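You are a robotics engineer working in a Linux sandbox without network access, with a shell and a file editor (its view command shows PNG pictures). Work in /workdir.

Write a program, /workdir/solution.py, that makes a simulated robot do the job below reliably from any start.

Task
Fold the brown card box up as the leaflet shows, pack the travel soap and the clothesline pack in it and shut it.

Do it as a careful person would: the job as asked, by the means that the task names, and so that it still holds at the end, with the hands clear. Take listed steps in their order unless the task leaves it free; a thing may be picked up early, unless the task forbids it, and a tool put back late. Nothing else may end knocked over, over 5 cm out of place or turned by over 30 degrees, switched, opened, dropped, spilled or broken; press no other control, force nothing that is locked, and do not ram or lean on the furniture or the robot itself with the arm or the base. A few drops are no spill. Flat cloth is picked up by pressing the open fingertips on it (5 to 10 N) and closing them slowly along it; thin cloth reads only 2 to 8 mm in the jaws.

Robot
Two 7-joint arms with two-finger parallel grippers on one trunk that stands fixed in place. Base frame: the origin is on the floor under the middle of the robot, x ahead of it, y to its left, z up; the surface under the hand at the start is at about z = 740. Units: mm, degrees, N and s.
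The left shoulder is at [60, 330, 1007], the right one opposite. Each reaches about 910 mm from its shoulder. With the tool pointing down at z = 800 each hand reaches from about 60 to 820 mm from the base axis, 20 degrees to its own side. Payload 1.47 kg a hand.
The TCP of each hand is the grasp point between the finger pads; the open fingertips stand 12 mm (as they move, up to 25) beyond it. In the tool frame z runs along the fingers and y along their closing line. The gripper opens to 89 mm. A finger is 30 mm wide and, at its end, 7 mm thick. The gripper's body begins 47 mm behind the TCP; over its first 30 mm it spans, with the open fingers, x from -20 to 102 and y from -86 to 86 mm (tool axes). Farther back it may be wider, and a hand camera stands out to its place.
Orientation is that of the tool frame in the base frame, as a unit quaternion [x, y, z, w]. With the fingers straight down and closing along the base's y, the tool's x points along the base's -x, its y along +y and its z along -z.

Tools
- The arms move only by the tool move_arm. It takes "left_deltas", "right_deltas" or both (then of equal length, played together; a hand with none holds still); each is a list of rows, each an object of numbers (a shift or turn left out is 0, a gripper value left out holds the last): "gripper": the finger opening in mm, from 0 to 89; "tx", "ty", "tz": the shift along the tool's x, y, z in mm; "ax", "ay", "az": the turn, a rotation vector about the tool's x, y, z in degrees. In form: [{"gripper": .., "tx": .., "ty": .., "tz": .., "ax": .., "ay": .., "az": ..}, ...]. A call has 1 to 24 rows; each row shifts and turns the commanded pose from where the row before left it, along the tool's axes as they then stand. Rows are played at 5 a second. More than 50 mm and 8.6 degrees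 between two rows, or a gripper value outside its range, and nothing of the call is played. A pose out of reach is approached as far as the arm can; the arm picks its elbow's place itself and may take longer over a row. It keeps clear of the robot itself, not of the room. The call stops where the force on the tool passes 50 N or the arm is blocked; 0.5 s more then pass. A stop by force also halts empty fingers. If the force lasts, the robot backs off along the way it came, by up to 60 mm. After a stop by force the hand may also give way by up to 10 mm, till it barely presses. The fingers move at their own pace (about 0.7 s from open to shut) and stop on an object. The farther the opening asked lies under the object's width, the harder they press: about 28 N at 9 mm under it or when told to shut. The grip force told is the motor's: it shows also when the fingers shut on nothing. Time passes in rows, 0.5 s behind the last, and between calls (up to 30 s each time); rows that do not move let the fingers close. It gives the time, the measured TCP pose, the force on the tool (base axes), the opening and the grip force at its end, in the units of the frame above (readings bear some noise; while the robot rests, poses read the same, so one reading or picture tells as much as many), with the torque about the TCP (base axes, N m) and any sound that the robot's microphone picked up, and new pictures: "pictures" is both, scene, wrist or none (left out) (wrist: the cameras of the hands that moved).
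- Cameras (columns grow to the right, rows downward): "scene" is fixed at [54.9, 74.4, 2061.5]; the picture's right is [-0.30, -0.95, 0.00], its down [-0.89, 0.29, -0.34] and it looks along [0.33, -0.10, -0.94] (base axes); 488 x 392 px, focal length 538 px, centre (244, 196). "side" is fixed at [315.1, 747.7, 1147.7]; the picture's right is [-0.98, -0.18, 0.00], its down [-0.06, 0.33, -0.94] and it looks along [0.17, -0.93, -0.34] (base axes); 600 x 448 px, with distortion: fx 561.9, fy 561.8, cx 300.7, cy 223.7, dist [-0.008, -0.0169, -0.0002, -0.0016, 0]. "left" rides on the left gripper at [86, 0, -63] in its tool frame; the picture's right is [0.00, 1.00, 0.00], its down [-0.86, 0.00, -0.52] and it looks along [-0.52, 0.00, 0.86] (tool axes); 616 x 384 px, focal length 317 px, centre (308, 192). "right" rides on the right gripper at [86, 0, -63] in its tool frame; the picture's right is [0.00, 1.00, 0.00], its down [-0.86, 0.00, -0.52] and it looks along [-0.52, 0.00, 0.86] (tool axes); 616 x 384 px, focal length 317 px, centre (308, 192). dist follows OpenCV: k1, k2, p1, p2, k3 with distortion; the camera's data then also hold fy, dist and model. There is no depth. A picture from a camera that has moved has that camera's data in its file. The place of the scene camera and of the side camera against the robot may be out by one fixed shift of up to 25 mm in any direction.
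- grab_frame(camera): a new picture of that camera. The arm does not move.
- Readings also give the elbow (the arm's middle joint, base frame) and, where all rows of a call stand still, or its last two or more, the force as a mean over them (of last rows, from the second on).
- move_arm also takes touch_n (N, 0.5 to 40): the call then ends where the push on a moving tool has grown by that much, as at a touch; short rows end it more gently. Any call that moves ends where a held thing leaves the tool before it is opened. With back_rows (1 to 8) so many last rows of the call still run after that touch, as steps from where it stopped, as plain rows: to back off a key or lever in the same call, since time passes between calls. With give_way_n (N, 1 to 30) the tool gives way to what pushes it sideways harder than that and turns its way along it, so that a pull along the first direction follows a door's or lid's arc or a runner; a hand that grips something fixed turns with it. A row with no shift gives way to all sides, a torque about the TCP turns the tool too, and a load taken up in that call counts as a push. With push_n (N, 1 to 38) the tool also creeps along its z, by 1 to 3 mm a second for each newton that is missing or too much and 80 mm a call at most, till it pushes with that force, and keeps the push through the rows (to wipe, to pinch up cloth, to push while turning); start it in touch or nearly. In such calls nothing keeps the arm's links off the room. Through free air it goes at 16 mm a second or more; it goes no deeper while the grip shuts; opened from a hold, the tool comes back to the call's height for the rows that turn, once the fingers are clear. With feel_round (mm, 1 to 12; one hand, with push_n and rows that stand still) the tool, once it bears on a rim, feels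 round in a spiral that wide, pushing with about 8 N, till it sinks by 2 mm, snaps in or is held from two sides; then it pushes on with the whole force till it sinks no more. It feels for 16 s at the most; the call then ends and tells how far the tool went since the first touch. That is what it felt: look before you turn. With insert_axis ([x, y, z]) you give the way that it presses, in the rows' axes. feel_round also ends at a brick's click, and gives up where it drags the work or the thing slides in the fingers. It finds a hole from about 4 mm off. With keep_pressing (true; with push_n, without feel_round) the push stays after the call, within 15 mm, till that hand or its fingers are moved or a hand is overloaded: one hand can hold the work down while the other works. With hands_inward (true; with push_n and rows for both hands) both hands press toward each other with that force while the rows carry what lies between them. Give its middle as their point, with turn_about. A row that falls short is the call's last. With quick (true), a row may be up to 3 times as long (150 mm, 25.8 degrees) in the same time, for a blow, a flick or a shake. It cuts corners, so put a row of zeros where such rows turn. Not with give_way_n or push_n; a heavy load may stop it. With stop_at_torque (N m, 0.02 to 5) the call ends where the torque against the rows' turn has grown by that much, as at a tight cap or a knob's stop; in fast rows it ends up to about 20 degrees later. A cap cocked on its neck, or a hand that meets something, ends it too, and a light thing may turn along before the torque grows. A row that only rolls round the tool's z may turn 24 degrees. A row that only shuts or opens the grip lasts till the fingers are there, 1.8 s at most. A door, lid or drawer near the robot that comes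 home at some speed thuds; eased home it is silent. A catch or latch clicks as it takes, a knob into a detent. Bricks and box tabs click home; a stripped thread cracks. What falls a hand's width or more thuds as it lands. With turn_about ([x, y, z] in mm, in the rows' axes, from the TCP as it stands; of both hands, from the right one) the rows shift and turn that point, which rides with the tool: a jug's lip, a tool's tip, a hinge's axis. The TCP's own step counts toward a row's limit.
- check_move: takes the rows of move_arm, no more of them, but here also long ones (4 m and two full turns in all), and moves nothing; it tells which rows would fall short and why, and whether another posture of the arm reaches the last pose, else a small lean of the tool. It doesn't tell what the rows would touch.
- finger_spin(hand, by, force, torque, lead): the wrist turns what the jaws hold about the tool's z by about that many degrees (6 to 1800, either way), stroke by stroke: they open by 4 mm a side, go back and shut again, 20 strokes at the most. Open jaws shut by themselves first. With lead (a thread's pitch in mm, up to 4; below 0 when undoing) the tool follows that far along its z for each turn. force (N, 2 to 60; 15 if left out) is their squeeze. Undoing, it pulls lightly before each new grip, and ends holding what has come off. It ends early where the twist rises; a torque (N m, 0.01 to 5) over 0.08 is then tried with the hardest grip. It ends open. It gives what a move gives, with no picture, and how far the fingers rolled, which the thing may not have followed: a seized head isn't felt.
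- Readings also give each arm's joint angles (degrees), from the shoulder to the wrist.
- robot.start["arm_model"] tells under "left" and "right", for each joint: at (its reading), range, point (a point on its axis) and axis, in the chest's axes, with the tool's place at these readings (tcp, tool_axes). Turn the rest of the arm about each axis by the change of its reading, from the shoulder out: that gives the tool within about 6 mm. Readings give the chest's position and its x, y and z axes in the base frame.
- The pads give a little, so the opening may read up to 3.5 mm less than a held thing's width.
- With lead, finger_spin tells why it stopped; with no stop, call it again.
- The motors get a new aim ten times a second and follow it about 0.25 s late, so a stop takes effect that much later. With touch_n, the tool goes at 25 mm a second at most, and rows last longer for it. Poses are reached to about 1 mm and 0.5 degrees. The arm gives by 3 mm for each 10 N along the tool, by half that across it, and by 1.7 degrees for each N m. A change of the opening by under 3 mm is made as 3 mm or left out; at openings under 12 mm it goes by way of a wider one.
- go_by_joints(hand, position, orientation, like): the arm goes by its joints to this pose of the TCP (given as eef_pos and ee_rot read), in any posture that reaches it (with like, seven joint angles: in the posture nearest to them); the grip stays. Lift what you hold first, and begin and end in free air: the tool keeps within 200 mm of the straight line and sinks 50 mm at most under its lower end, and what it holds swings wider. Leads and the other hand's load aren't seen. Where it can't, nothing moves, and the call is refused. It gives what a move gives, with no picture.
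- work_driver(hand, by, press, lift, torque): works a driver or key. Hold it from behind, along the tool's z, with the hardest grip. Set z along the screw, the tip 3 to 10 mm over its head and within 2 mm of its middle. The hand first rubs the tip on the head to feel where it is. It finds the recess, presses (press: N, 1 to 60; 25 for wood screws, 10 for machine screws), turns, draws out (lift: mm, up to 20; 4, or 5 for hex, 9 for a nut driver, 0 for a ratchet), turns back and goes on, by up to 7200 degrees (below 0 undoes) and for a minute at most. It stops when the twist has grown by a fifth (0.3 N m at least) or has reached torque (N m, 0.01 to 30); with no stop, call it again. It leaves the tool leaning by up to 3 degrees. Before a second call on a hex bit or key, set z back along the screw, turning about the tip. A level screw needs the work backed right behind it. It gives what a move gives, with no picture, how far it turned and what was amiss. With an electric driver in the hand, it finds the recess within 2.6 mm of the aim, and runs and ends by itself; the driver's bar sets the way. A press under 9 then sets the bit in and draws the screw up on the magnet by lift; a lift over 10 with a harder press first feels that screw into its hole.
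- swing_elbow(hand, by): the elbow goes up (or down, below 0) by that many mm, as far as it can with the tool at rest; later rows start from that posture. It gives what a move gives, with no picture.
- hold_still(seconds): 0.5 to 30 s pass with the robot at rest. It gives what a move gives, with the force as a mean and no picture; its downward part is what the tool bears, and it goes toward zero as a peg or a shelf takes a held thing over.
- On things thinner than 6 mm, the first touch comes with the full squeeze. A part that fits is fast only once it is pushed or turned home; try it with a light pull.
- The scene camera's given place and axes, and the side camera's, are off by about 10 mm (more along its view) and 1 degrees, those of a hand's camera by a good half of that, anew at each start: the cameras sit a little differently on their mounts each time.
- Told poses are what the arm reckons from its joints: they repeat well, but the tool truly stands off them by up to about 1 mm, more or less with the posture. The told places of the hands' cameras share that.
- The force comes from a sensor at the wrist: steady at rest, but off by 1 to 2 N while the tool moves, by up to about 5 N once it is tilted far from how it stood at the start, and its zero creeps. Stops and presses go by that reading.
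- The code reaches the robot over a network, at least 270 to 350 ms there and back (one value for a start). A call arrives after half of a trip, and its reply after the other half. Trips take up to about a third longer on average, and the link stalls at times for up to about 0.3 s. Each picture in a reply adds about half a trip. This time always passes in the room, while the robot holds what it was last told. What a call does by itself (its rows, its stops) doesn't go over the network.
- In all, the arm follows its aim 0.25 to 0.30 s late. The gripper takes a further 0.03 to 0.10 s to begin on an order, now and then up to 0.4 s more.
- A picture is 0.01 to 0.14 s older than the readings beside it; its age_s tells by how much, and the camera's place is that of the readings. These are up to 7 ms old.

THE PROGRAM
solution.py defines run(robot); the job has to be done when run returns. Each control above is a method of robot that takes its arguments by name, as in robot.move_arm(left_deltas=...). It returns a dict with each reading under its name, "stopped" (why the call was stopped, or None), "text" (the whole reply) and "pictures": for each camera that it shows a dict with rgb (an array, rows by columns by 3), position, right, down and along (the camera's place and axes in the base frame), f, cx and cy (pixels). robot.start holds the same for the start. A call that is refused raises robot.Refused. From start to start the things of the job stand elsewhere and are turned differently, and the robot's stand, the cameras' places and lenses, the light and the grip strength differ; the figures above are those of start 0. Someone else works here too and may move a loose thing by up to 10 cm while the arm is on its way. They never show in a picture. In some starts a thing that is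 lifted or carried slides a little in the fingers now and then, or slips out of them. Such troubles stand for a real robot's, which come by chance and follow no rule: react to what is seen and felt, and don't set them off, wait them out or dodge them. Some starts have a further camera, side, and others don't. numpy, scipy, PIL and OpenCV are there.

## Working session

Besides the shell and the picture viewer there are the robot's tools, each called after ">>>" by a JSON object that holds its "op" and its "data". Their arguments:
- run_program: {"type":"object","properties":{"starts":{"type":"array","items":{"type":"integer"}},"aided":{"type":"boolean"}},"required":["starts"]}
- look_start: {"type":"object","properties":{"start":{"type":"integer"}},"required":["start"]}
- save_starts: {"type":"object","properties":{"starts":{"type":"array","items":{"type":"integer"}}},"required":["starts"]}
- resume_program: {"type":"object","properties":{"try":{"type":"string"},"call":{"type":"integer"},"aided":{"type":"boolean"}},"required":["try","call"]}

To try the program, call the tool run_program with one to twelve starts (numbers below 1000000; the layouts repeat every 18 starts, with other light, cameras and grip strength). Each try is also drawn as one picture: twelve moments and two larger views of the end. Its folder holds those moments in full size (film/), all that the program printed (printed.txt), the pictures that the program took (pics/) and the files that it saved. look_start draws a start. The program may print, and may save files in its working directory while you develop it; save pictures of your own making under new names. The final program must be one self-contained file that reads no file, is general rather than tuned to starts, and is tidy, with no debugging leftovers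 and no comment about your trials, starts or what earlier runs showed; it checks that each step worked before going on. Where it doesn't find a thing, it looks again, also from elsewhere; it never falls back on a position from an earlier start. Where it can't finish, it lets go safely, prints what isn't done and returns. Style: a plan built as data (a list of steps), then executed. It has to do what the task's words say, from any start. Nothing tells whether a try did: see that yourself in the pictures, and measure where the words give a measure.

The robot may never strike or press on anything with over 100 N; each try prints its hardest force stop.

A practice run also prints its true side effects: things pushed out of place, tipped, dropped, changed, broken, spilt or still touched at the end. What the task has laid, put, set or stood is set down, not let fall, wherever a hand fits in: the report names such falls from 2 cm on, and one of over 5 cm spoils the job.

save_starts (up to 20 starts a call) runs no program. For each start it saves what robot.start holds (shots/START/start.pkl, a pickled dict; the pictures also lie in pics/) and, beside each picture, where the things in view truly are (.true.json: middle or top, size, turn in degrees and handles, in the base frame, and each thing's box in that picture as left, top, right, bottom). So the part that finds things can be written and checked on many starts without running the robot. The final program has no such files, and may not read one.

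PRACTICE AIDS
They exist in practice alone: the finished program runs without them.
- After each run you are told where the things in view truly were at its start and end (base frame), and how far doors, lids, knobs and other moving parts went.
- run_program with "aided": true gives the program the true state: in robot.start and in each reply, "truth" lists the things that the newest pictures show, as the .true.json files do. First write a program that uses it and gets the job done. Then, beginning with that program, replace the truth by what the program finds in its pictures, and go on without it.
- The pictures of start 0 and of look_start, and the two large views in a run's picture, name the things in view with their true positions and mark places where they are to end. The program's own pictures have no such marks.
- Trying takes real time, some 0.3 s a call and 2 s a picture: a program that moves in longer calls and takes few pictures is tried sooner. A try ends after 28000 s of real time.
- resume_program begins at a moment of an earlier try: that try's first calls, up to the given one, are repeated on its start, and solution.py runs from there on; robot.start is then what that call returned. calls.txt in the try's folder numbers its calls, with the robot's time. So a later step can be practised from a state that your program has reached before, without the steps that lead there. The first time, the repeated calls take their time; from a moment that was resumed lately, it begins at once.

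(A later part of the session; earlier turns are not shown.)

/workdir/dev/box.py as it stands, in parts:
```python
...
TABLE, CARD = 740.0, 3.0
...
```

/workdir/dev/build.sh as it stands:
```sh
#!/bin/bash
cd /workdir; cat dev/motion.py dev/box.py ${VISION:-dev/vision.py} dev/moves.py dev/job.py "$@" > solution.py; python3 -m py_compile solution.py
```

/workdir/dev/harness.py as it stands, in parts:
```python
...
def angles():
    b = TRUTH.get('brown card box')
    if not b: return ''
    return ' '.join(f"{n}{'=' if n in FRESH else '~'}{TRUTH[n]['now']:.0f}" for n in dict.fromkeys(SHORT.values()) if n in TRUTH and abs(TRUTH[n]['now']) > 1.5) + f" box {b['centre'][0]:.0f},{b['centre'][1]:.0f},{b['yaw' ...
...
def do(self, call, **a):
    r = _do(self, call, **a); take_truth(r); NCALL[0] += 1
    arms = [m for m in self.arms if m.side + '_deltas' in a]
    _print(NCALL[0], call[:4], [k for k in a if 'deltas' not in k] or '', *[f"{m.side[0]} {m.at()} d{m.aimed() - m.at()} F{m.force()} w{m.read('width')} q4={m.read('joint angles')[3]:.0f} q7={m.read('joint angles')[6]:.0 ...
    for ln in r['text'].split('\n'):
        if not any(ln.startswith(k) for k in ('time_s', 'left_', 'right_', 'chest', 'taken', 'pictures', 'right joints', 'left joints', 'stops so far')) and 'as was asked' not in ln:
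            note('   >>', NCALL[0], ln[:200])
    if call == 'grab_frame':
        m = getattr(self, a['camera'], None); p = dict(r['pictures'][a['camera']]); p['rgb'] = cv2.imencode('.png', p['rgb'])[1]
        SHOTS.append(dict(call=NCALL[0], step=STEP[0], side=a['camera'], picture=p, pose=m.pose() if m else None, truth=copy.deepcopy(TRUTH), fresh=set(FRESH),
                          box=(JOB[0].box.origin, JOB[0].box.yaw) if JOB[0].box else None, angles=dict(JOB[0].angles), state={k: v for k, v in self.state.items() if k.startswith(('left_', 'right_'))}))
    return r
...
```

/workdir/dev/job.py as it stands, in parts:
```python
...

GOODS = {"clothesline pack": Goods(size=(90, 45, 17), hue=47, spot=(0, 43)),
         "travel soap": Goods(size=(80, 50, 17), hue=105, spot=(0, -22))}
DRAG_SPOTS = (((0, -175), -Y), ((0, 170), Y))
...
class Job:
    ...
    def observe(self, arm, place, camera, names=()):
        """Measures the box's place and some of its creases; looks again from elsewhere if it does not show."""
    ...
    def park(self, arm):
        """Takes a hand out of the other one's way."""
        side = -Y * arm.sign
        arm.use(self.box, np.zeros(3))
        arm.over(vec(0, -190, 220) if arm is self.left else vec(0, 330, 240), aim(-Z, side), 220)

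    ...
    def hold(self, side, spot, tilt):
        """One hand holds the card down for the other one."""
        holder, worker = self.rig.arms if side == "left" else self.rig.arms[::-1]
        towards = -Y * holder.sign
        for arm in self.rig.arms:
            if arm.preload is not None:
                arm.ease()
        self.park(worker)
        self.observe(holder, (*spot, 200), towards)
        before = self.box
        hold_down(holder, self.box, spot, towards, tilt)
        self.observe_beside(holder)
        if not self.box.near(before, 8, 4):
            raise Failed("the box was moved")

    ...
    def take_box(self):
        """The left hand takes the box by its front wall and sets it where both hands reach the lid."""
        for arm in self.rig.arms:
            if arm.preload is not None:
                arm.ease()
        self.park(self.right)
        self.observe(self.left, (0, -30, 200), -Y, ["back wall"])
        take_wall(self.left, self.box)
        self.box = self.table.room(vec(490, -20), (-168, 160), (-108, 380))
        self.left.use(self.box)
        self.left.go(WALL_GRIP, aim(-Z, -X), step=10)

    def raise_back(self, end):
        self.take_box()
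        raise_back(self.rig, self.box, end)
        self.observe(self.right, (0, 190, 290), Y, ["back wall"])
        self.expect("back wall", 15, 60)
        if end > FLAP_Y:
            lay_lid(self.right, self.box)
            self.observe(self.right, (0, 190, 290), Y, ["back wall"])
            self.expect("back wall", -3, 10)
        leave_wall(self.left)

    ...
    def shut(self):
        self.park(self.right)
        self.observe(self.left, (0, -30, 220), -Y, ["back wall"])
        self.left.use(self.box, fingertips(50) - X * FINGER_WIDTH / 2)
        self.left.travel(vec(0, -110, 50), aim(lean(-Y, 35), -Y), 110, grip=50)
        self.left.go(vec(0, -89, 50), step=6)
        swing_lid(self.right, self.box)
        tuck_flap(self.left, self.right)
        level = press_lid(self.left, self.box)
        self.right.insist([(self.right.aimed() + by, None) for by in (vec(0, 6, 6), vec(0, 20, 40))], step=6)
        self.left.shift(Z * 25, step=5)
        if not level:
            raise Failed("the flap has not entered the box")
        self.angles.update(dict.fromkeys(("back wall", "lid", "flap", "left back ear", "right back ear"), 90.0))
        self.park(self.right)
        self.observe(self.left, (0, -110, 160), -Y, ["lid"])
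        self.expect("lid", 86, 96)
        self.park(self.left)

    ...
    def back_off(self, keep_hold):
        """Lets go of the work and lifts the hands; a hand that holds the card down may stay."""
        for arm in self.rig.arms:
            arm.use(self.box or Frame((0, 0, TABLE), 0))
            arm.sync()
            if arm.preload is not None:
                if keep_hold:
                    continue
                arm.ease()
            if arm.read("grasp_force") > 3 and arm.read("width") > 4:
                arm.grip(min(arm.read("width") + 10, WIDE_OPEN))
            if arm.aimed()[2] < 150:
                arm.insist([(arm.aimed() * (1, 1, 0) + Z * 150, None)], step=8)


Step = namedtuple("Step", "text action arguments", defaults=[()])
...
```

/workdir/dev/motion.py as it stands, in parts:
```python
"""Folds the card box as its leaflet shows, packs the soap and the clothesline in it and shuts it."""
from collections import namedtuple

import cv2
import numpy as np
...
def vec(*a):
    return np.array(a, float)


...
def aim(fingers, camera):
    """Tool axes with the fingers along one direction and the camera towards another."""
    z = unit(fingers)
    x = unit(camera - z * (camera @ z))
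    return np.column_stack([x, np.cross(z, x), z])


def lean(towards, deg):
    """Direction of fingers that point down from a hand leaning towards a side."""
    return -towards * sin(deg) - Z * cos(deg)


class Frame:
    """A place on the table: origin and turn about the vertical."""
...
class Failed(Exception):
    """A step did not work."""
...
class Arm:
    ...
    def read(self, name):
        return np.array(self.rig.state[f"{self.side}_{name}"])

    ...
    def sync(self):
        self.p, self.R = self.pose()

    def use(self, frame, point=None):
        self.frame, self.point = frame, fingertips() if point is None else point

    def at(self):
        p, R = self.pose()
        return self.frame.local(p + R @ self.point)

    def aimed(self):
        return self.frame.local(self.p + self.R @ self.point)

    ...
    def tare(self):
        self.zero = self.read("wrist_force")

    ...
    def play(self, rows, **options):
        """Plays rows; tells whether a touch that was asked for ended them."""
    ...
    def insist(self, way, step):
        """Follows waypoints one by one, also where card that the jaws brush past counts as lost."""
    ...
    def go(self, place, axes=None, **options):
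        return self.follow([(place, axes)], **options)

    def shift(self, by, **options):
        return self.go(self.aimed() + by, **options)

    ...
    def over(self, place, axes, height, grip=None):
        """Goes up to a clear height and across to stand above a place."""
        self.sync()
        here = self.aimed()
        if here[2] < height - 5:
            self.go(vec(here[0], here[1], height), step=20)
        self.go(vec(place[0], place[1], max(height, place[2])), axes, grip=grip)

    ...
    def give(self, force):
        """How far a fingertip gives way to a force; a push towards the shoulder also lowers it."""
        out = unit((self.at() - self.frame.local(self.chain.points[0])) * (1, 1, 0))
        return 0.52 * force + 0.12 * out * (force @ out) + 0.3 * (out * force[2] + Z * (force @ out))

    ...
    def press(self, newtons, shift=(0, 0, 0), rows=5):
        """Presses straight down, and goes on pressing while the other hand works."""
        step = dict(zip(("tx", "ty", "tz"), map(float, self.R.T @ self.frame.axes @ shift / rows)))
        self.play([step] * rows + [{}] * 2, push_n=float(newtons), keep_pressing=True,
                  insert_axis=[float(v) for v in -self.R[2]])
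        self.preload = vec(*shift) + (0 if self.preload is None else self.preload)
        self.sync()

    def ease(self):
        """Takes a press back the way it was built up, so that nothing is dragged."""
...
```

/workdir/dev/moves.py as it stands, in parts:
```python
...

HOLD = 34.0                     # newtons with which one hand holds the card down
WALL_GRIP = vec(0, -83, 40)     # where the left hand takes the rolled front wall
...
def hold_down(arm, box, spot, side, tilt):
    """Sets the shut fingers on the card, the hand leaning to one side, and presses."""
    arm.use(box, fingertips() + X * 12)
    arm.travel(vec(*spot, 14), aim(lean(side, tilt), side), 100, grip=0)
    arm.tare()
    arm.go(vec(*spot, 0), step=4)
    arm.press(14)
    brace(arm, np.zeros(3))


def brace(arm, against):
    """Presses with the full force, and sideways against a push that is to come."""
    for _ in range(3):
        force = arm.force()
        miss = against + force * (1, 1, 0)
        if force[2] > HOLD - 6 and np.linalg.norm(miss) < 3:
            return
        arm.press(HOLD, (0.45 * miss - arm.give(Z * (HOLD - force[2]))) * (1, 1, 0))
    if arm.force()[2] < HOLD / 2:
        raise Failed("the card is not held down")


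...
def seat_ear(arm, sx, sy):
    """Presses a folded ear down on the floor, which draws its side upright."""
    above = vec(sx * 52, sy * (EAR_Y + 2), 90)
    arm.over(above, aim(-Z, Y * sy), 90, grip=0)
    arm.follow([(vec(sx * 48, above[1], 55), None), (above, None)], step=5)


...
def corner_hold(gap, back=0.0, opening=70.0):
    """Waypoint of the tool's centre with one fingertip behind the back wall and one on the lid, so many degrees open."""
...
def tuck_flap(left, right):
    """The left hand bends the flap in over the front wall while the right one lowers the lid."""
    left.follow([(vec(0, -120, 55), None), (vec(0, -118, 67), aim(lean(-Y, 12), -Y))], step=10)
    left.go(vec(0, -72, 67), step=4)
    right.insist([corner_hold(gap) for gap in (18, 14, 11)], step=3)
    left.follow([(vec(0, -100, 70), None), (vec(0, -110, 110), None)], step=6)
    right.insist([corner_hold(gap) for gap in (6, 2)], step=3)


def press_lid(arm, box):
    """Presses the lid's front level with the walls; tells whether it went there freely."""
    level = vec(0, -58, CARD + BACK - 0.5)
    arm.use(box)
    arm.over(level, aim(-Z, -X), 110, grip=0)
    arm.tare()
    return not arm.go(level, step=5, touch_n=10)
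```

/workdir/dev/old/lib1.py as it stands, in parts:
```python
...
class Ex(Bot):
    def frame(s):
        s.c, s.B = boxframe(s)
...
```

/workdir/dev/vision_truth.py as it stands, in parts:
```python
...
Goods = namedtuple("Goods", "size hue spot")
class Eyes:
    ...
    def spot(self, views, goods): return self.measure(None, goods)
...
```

View /workdir/view/m0.png

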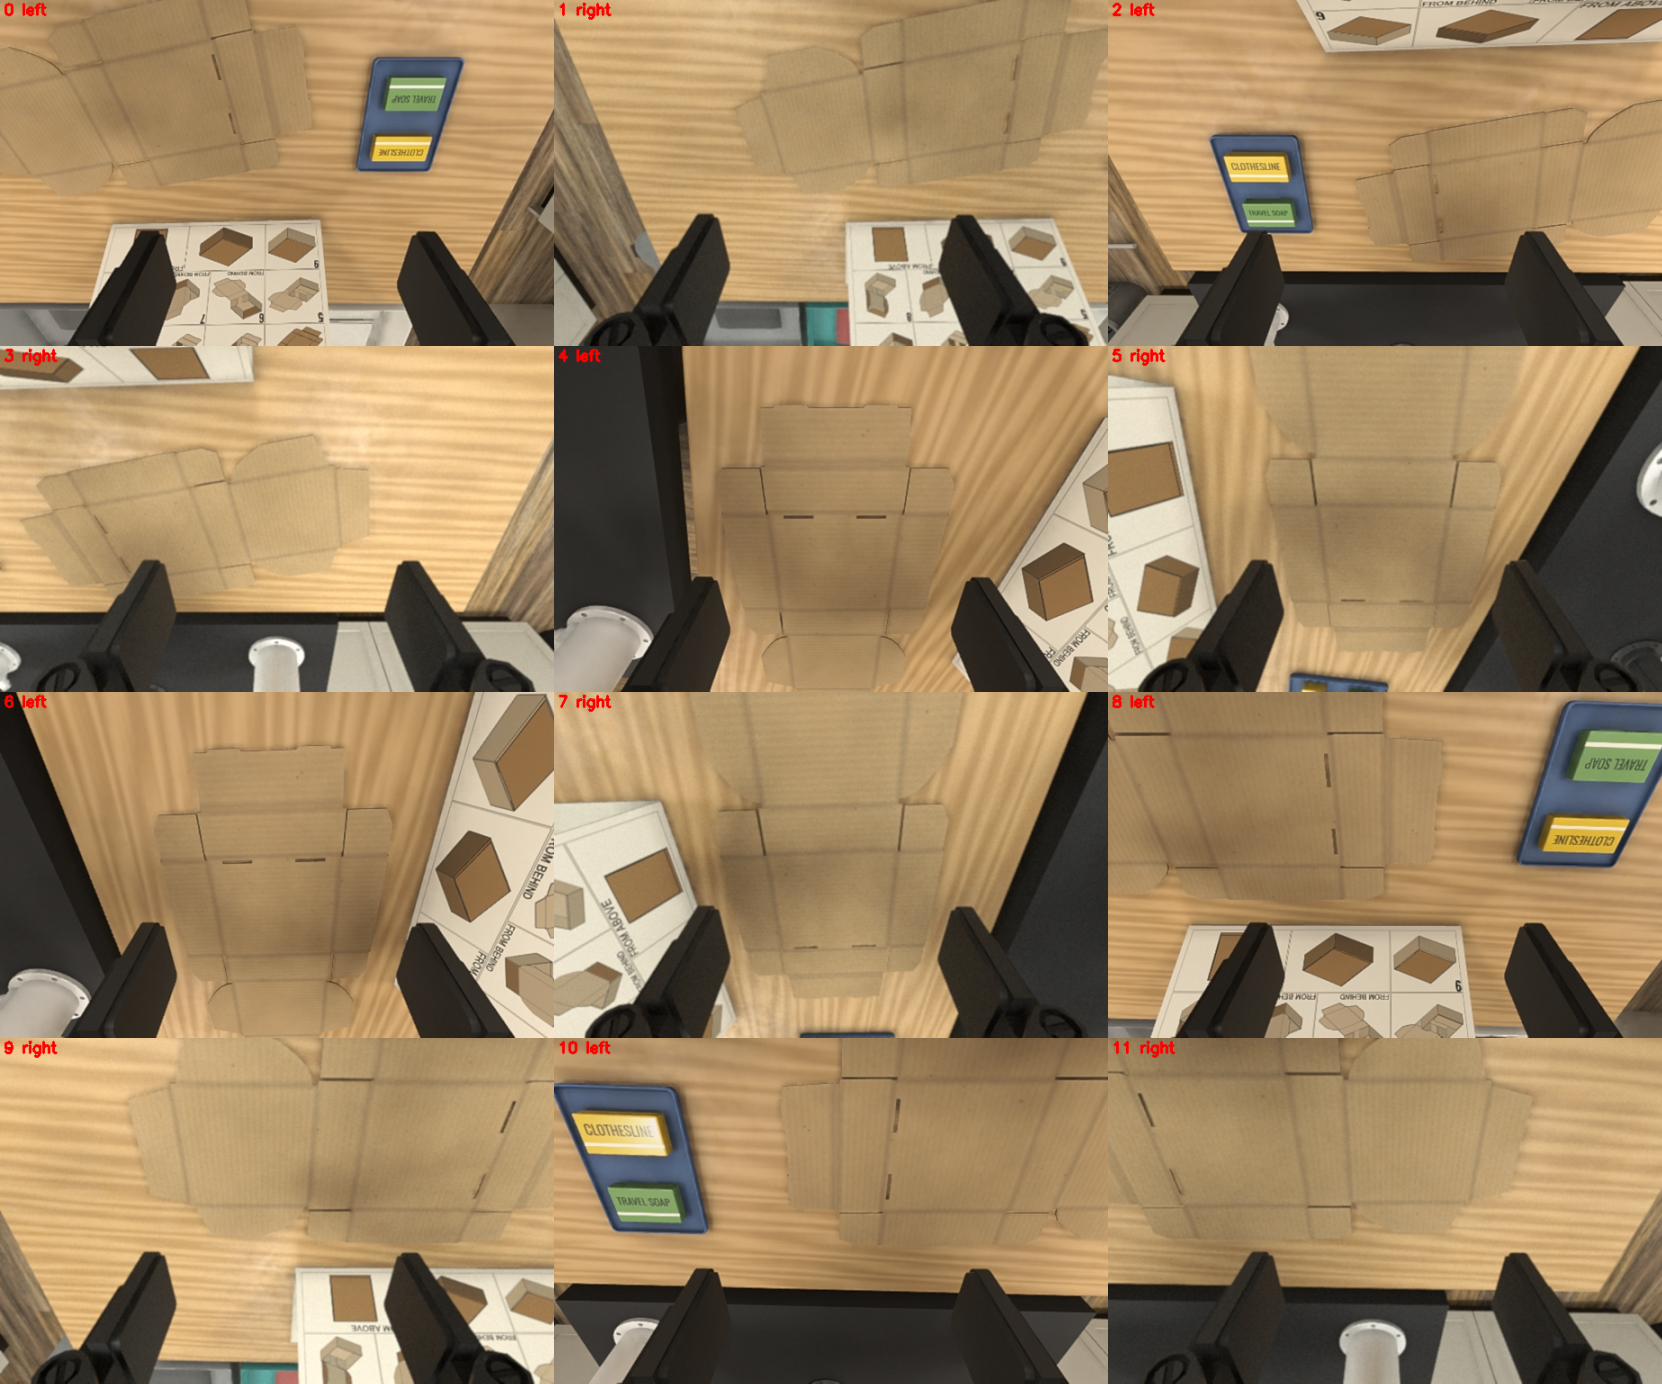

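View /workdir/view/m1.png

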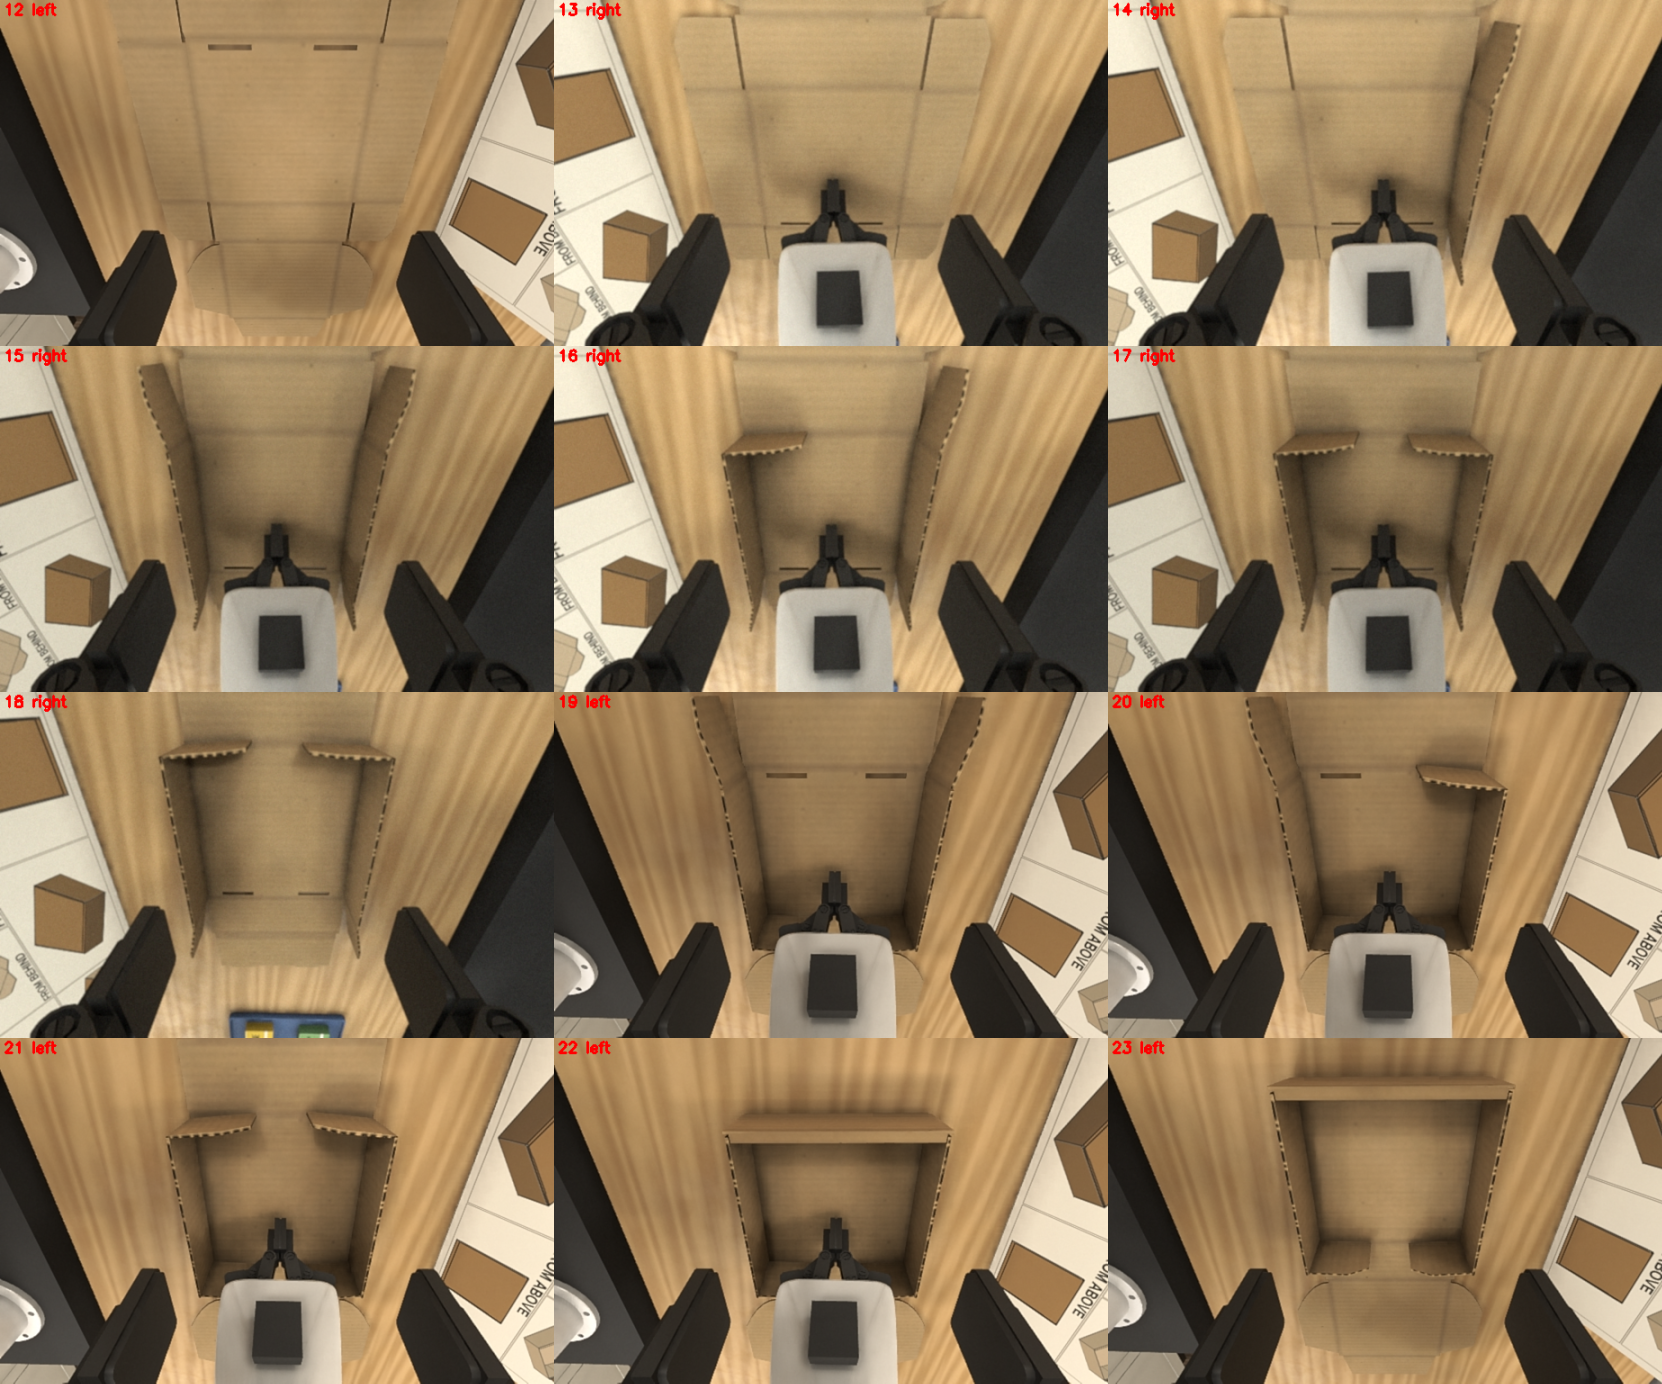

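View /workdir/view/m2.png

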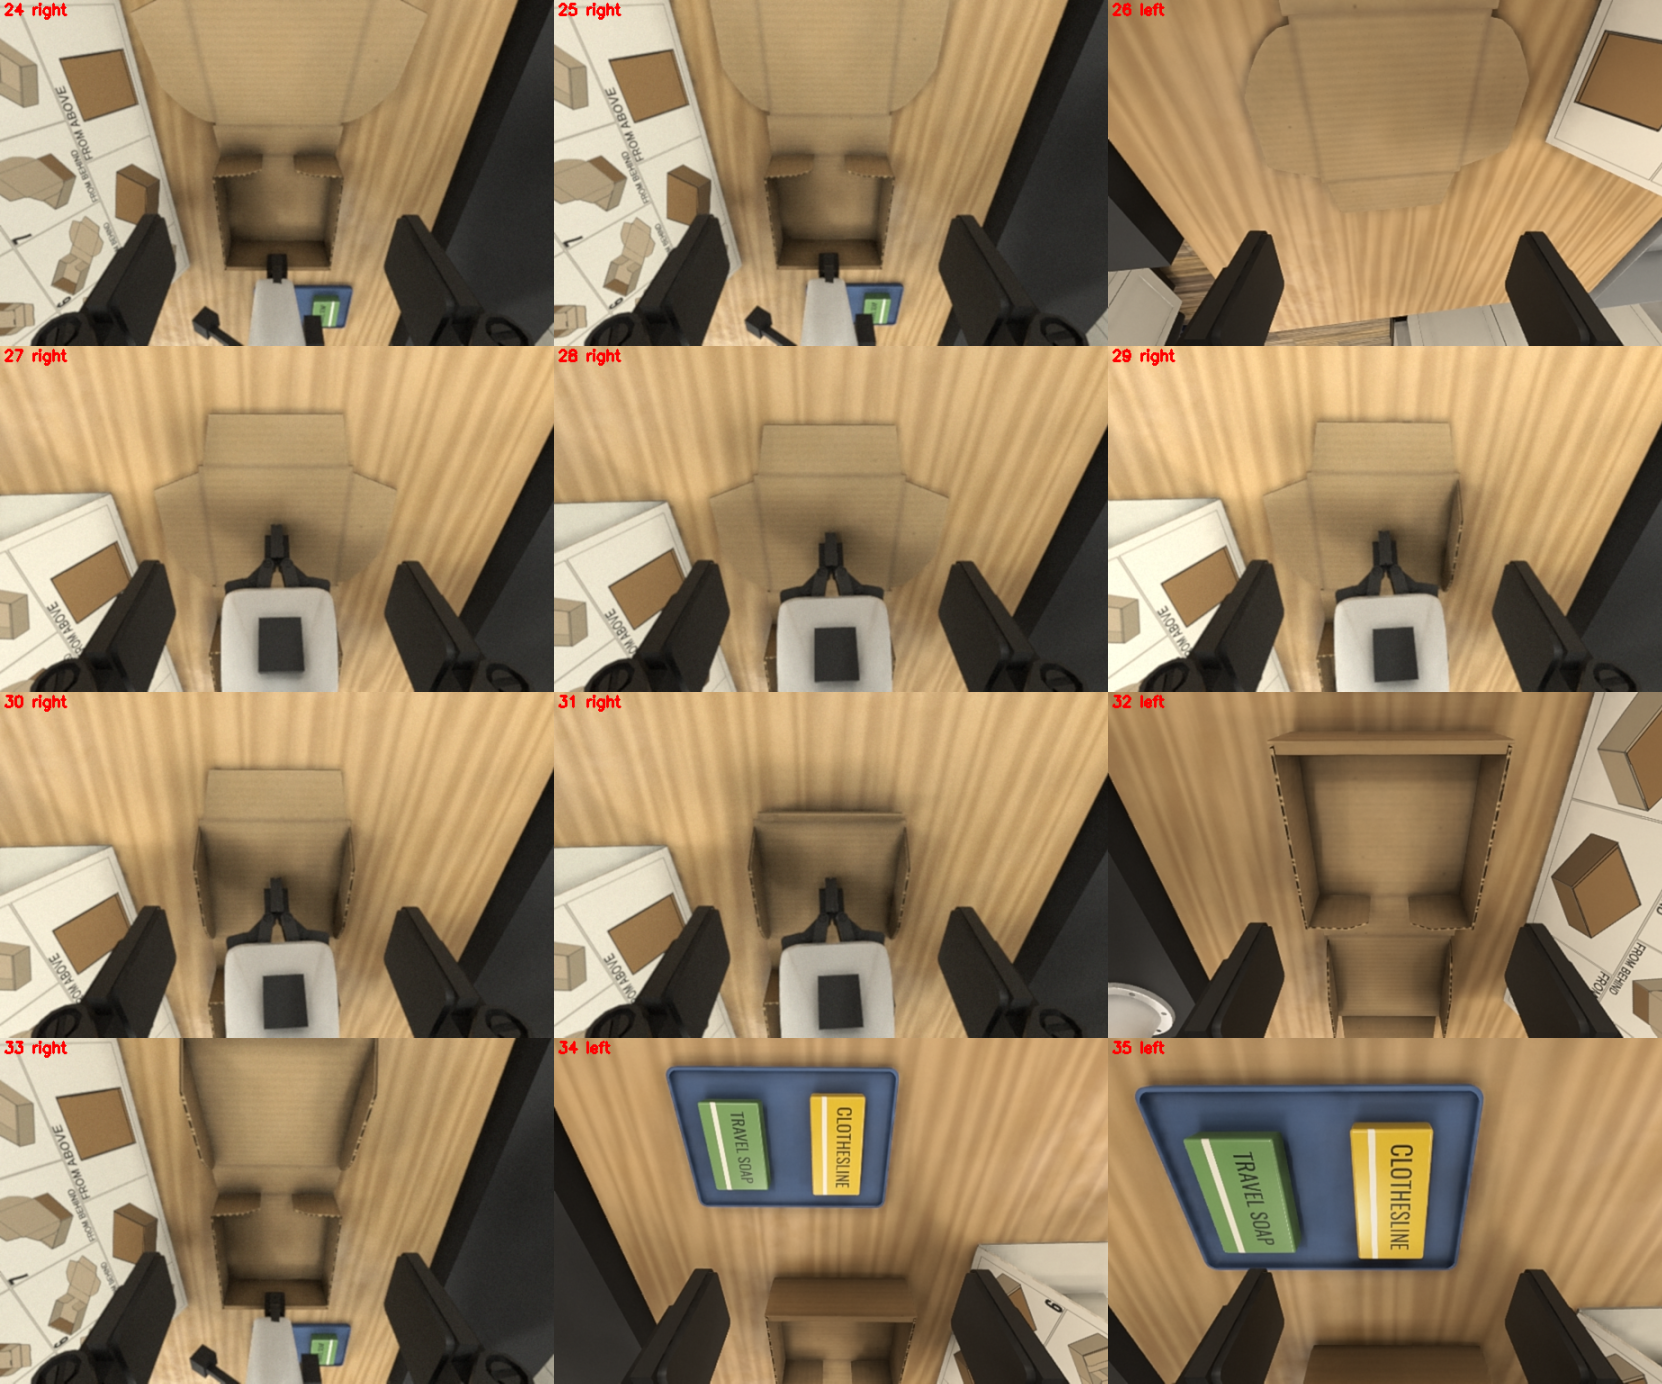

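View /workdir/view/m3.png

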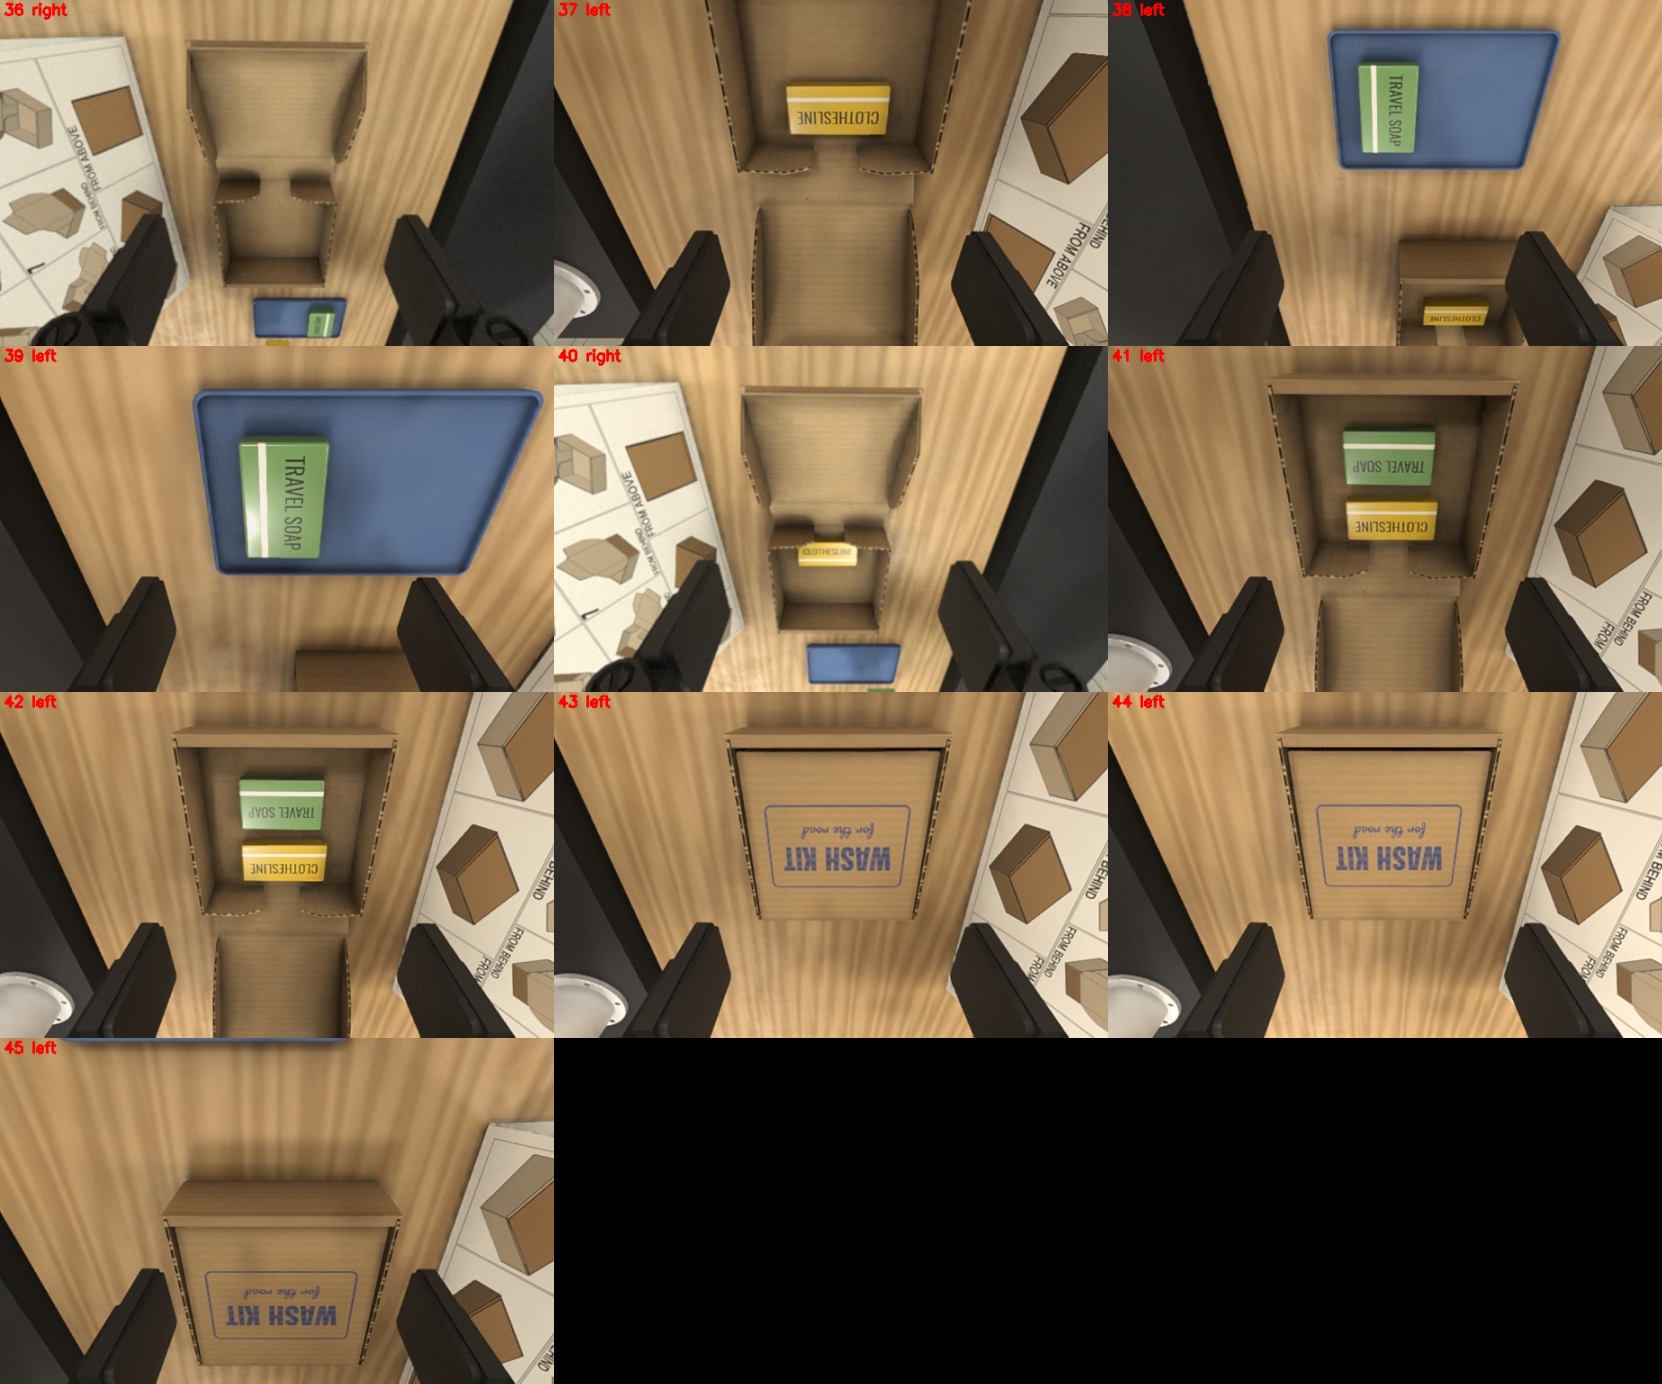

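```bash
cd /workdir && python3 - <<'EOF'
import re
def sub(path, a, b):
    s = open(path).read(); assert s.count(a) == 1, (path, a, s.count(a)); open(path, 'w').write(s.replace(a, b))
sub('dev/motion.py', '''        """Presses straight down, and goes on pressing while the other hand works."""
        step = dict(zip(("tx", "ty", "tz"), map(float, self.R.T @ self.frame.axes @ shift / rows)))
        self.play([step] * rows + [{}] * 2, push_n=float(newtons), keep_pressing=True,
                  insert_axis=[float(v) for v in -self.R[2]])
        self.preload = vec(*shift) + (0 if self.preload is None else self.preload)
        self.sync()
''', '''        """Presses straight down, and goes on pressing while the other hand works; tells whether the press holds."""
        step = dict(zip(("tx", "ty", "tz"), map(float, self.R.T @ self.frame.axes @ shift / rows)))
        reply = self.rig.do("move_arm", **{f"{self.side}_deltas": [step] * rows + [{}] * 2}, push_n=float(newtons),
                            keep_pressing=True, insert_axis=[float(v) for v in -self.R[2]])
        self.preload = np.zeros(3) if reply["stopped"] else vec(*shift) + (0 if self.preload is None else self.preload)
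        self.sync()
        return not reply["stopped"]
''')
sub('dev/moves.py', '''    """Presses with the full force, and sideways against a push that is to come."""
    for _ in range(3):
        force = arm.force()
        miss = against + force * (1, 1, 0)
        if force[2] > HOLD - 6 and np.linalg.norm(miss) < 3:
            return
        arm.press(HOLD, (0.45 * miss - arm.give(Z * (HOLD - force[2]))) * (1, 1, 0))
''', '''    """Presses hard, and sideways against a push that is to come; an arm that gives way too far presses less."""
    hold = HOLD
    for _ in range(6):
        force = arm.force()
        miss = against + force * (1, 1, 0)
        if force[2] > hold - 6 and np.linalg.norm(miss) < 3:
            return
        if not arm.press(hold, (0.45 * miss - arm.give(Z * (hold - force[2]))) * (1, 1, 0)):
            hold -= 3
''')
sub('dev/moves.py', 'HOLD = 34.0 ', 'HOLD = 30.0 ')
sub('dev/moves.py', '''    arm.over(above, aim(-Z, Y * sy), 90, grip=0)
''', '''    arm.over(above, aim(lean(Y * sy, 8), Y * sy), 90, grip=0)
''')
sub('dev/moves.py', '''    arm.tare()
    return not arm.go(level, step=5, touch_n=10)''', '''    arm.tare()
    arm.go(level, step=5, touch_n=10)
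    height = arm.at()[2]
    arm.shift(Z * 25, step=5)
    return height < level[2] + 3''')
sub('dev/moves.py', '''    right.insist([corner_hold(gap) for gap in (6, 2)], step=3)
''', '''    right.insist([corner_hold(gap) for gap in (7, 4)], step=3)
    right.insist([(right.aimed() + by, None) for by in (vec(0, 6, 6), vec(0, 20, 40))], step=6)
''')
sub('dev/job.py', '''        level = press_lid(self.left, self.box)
        self.right.insist([(self.right.aimed() + by, None) for by in (vec(0, 6, 6), vec(0, 20, 40))], step=6)
        self.left.shift(Z * 25, step=5)
        if not level:
            raise Failed("the flap has not entered the box")
        self.angles.update(dict.fromkeys(("back wall", "lid", "flap", "left back ear", "right back ear"), 90.0))
        self.park(self.right)
''', '''        self.park(self.right)
        if not press_lid(self.left, self.box):
            raise Failed("the flap has not entered the box")
        self.angles.update(dict.fromkeys(("back wall", "lid", "flap", "left back ear", "right back ear"), 90.0))
''')
sub('dev/job.py', '''GOODS = {"clothesline pack": Goods(size=(90, 45, 17), hue=47, spot=(0, 43)),
         "travel soap": Goods(size=(80, 50, 17), hue=105, spot=(0, -22))}''',
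'''GOODS = {"travel soap": Goods(size=(80, 50, 17), hue=105, spot=(0, 41)),
         "clothesline pack": Goods(size=(90, 45, 17), hue=47, spot=(0, -25))}''')
s = open('dev/job.py').read().replace('self.observe(self.right, (0, 190, 290), Y, ["back wall"])', 'self.observe(self.right, (0, 260, 290), Y, ["back wall"])'); open('dev/job.py','w').write(s)
sub('dev/job.py', '''            arm.use(self.box or Frame((0, 0, TABLE), 0))
            arm.sync()
            if arm.preload is not None:
                if keep_hold:
                    continue
                arm.ease()
''', '''            if arm.preload is not None:
                if keep_hold:
                    continue
                arm.ease()
            arm.use(Frame((0, 0, TABLE), 0))
            arm.sync()
''')
sub('dev/job.py', '''            if arm.aimed()[2] < 150:
                arm.insist([(arm.aimed() * (1, 1, 0) + Z * 150, None)], step=8)
''', '''            if arm.aimed()[2] < 150:
                with suppress(Failed):
                    arm.insist([(arm.aimed() * (1, 1, 0) + Z * 150, None)], step=8)
''')
sub('dev/job.py', '''        self.observe(holder, (*spot, 200), towards)
''', '''        self.observe(holder, (0, min(spot[1], 70), 200), towards)
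''')
sub('dev/motion.py', 'from collections import namedtuple\n', 'from collections import namedtuple\nfrom contextlib import suppress\n')
sub('dev/harness.py', "for k in ('time_s', 'left_', 'right_', 'chest', 'taken', 'pictures', 'right joints', 'left joints', 'stops so far'))", "for k in ('time_s', 'left_', 'right_', 'chest', 'taken', 'pictures', 'right joints', 'left joints', 'stops so far', ' stops so far'))") if False else None
EOF
grep -n "stops so far" dev/harness.py | cut -c1-80; VISION=dev/vision_truth.py dev/build.sh dev/harness.py; cat dev/sum.sh
```

```text
36:        if not any(ln.startswith(k) for k in ('time_s', 'left_', 'right_', 'c
#!/bin/bash
# summary of the last N runs: failures and notes with their step, and the end line
cd /workdir; for d in $(ls -d runs/* | tail -${1:-1}); do echo "== $d"; cut -c1-${2:-190} $d/log.txt | grep -v -e 'held thing left' -e '^Not done' -e '^The box is' | awk '/^##/{last=$0; next} {if(last)print last; last=""; print} END{print last}' | head -${3:-24}; done
```

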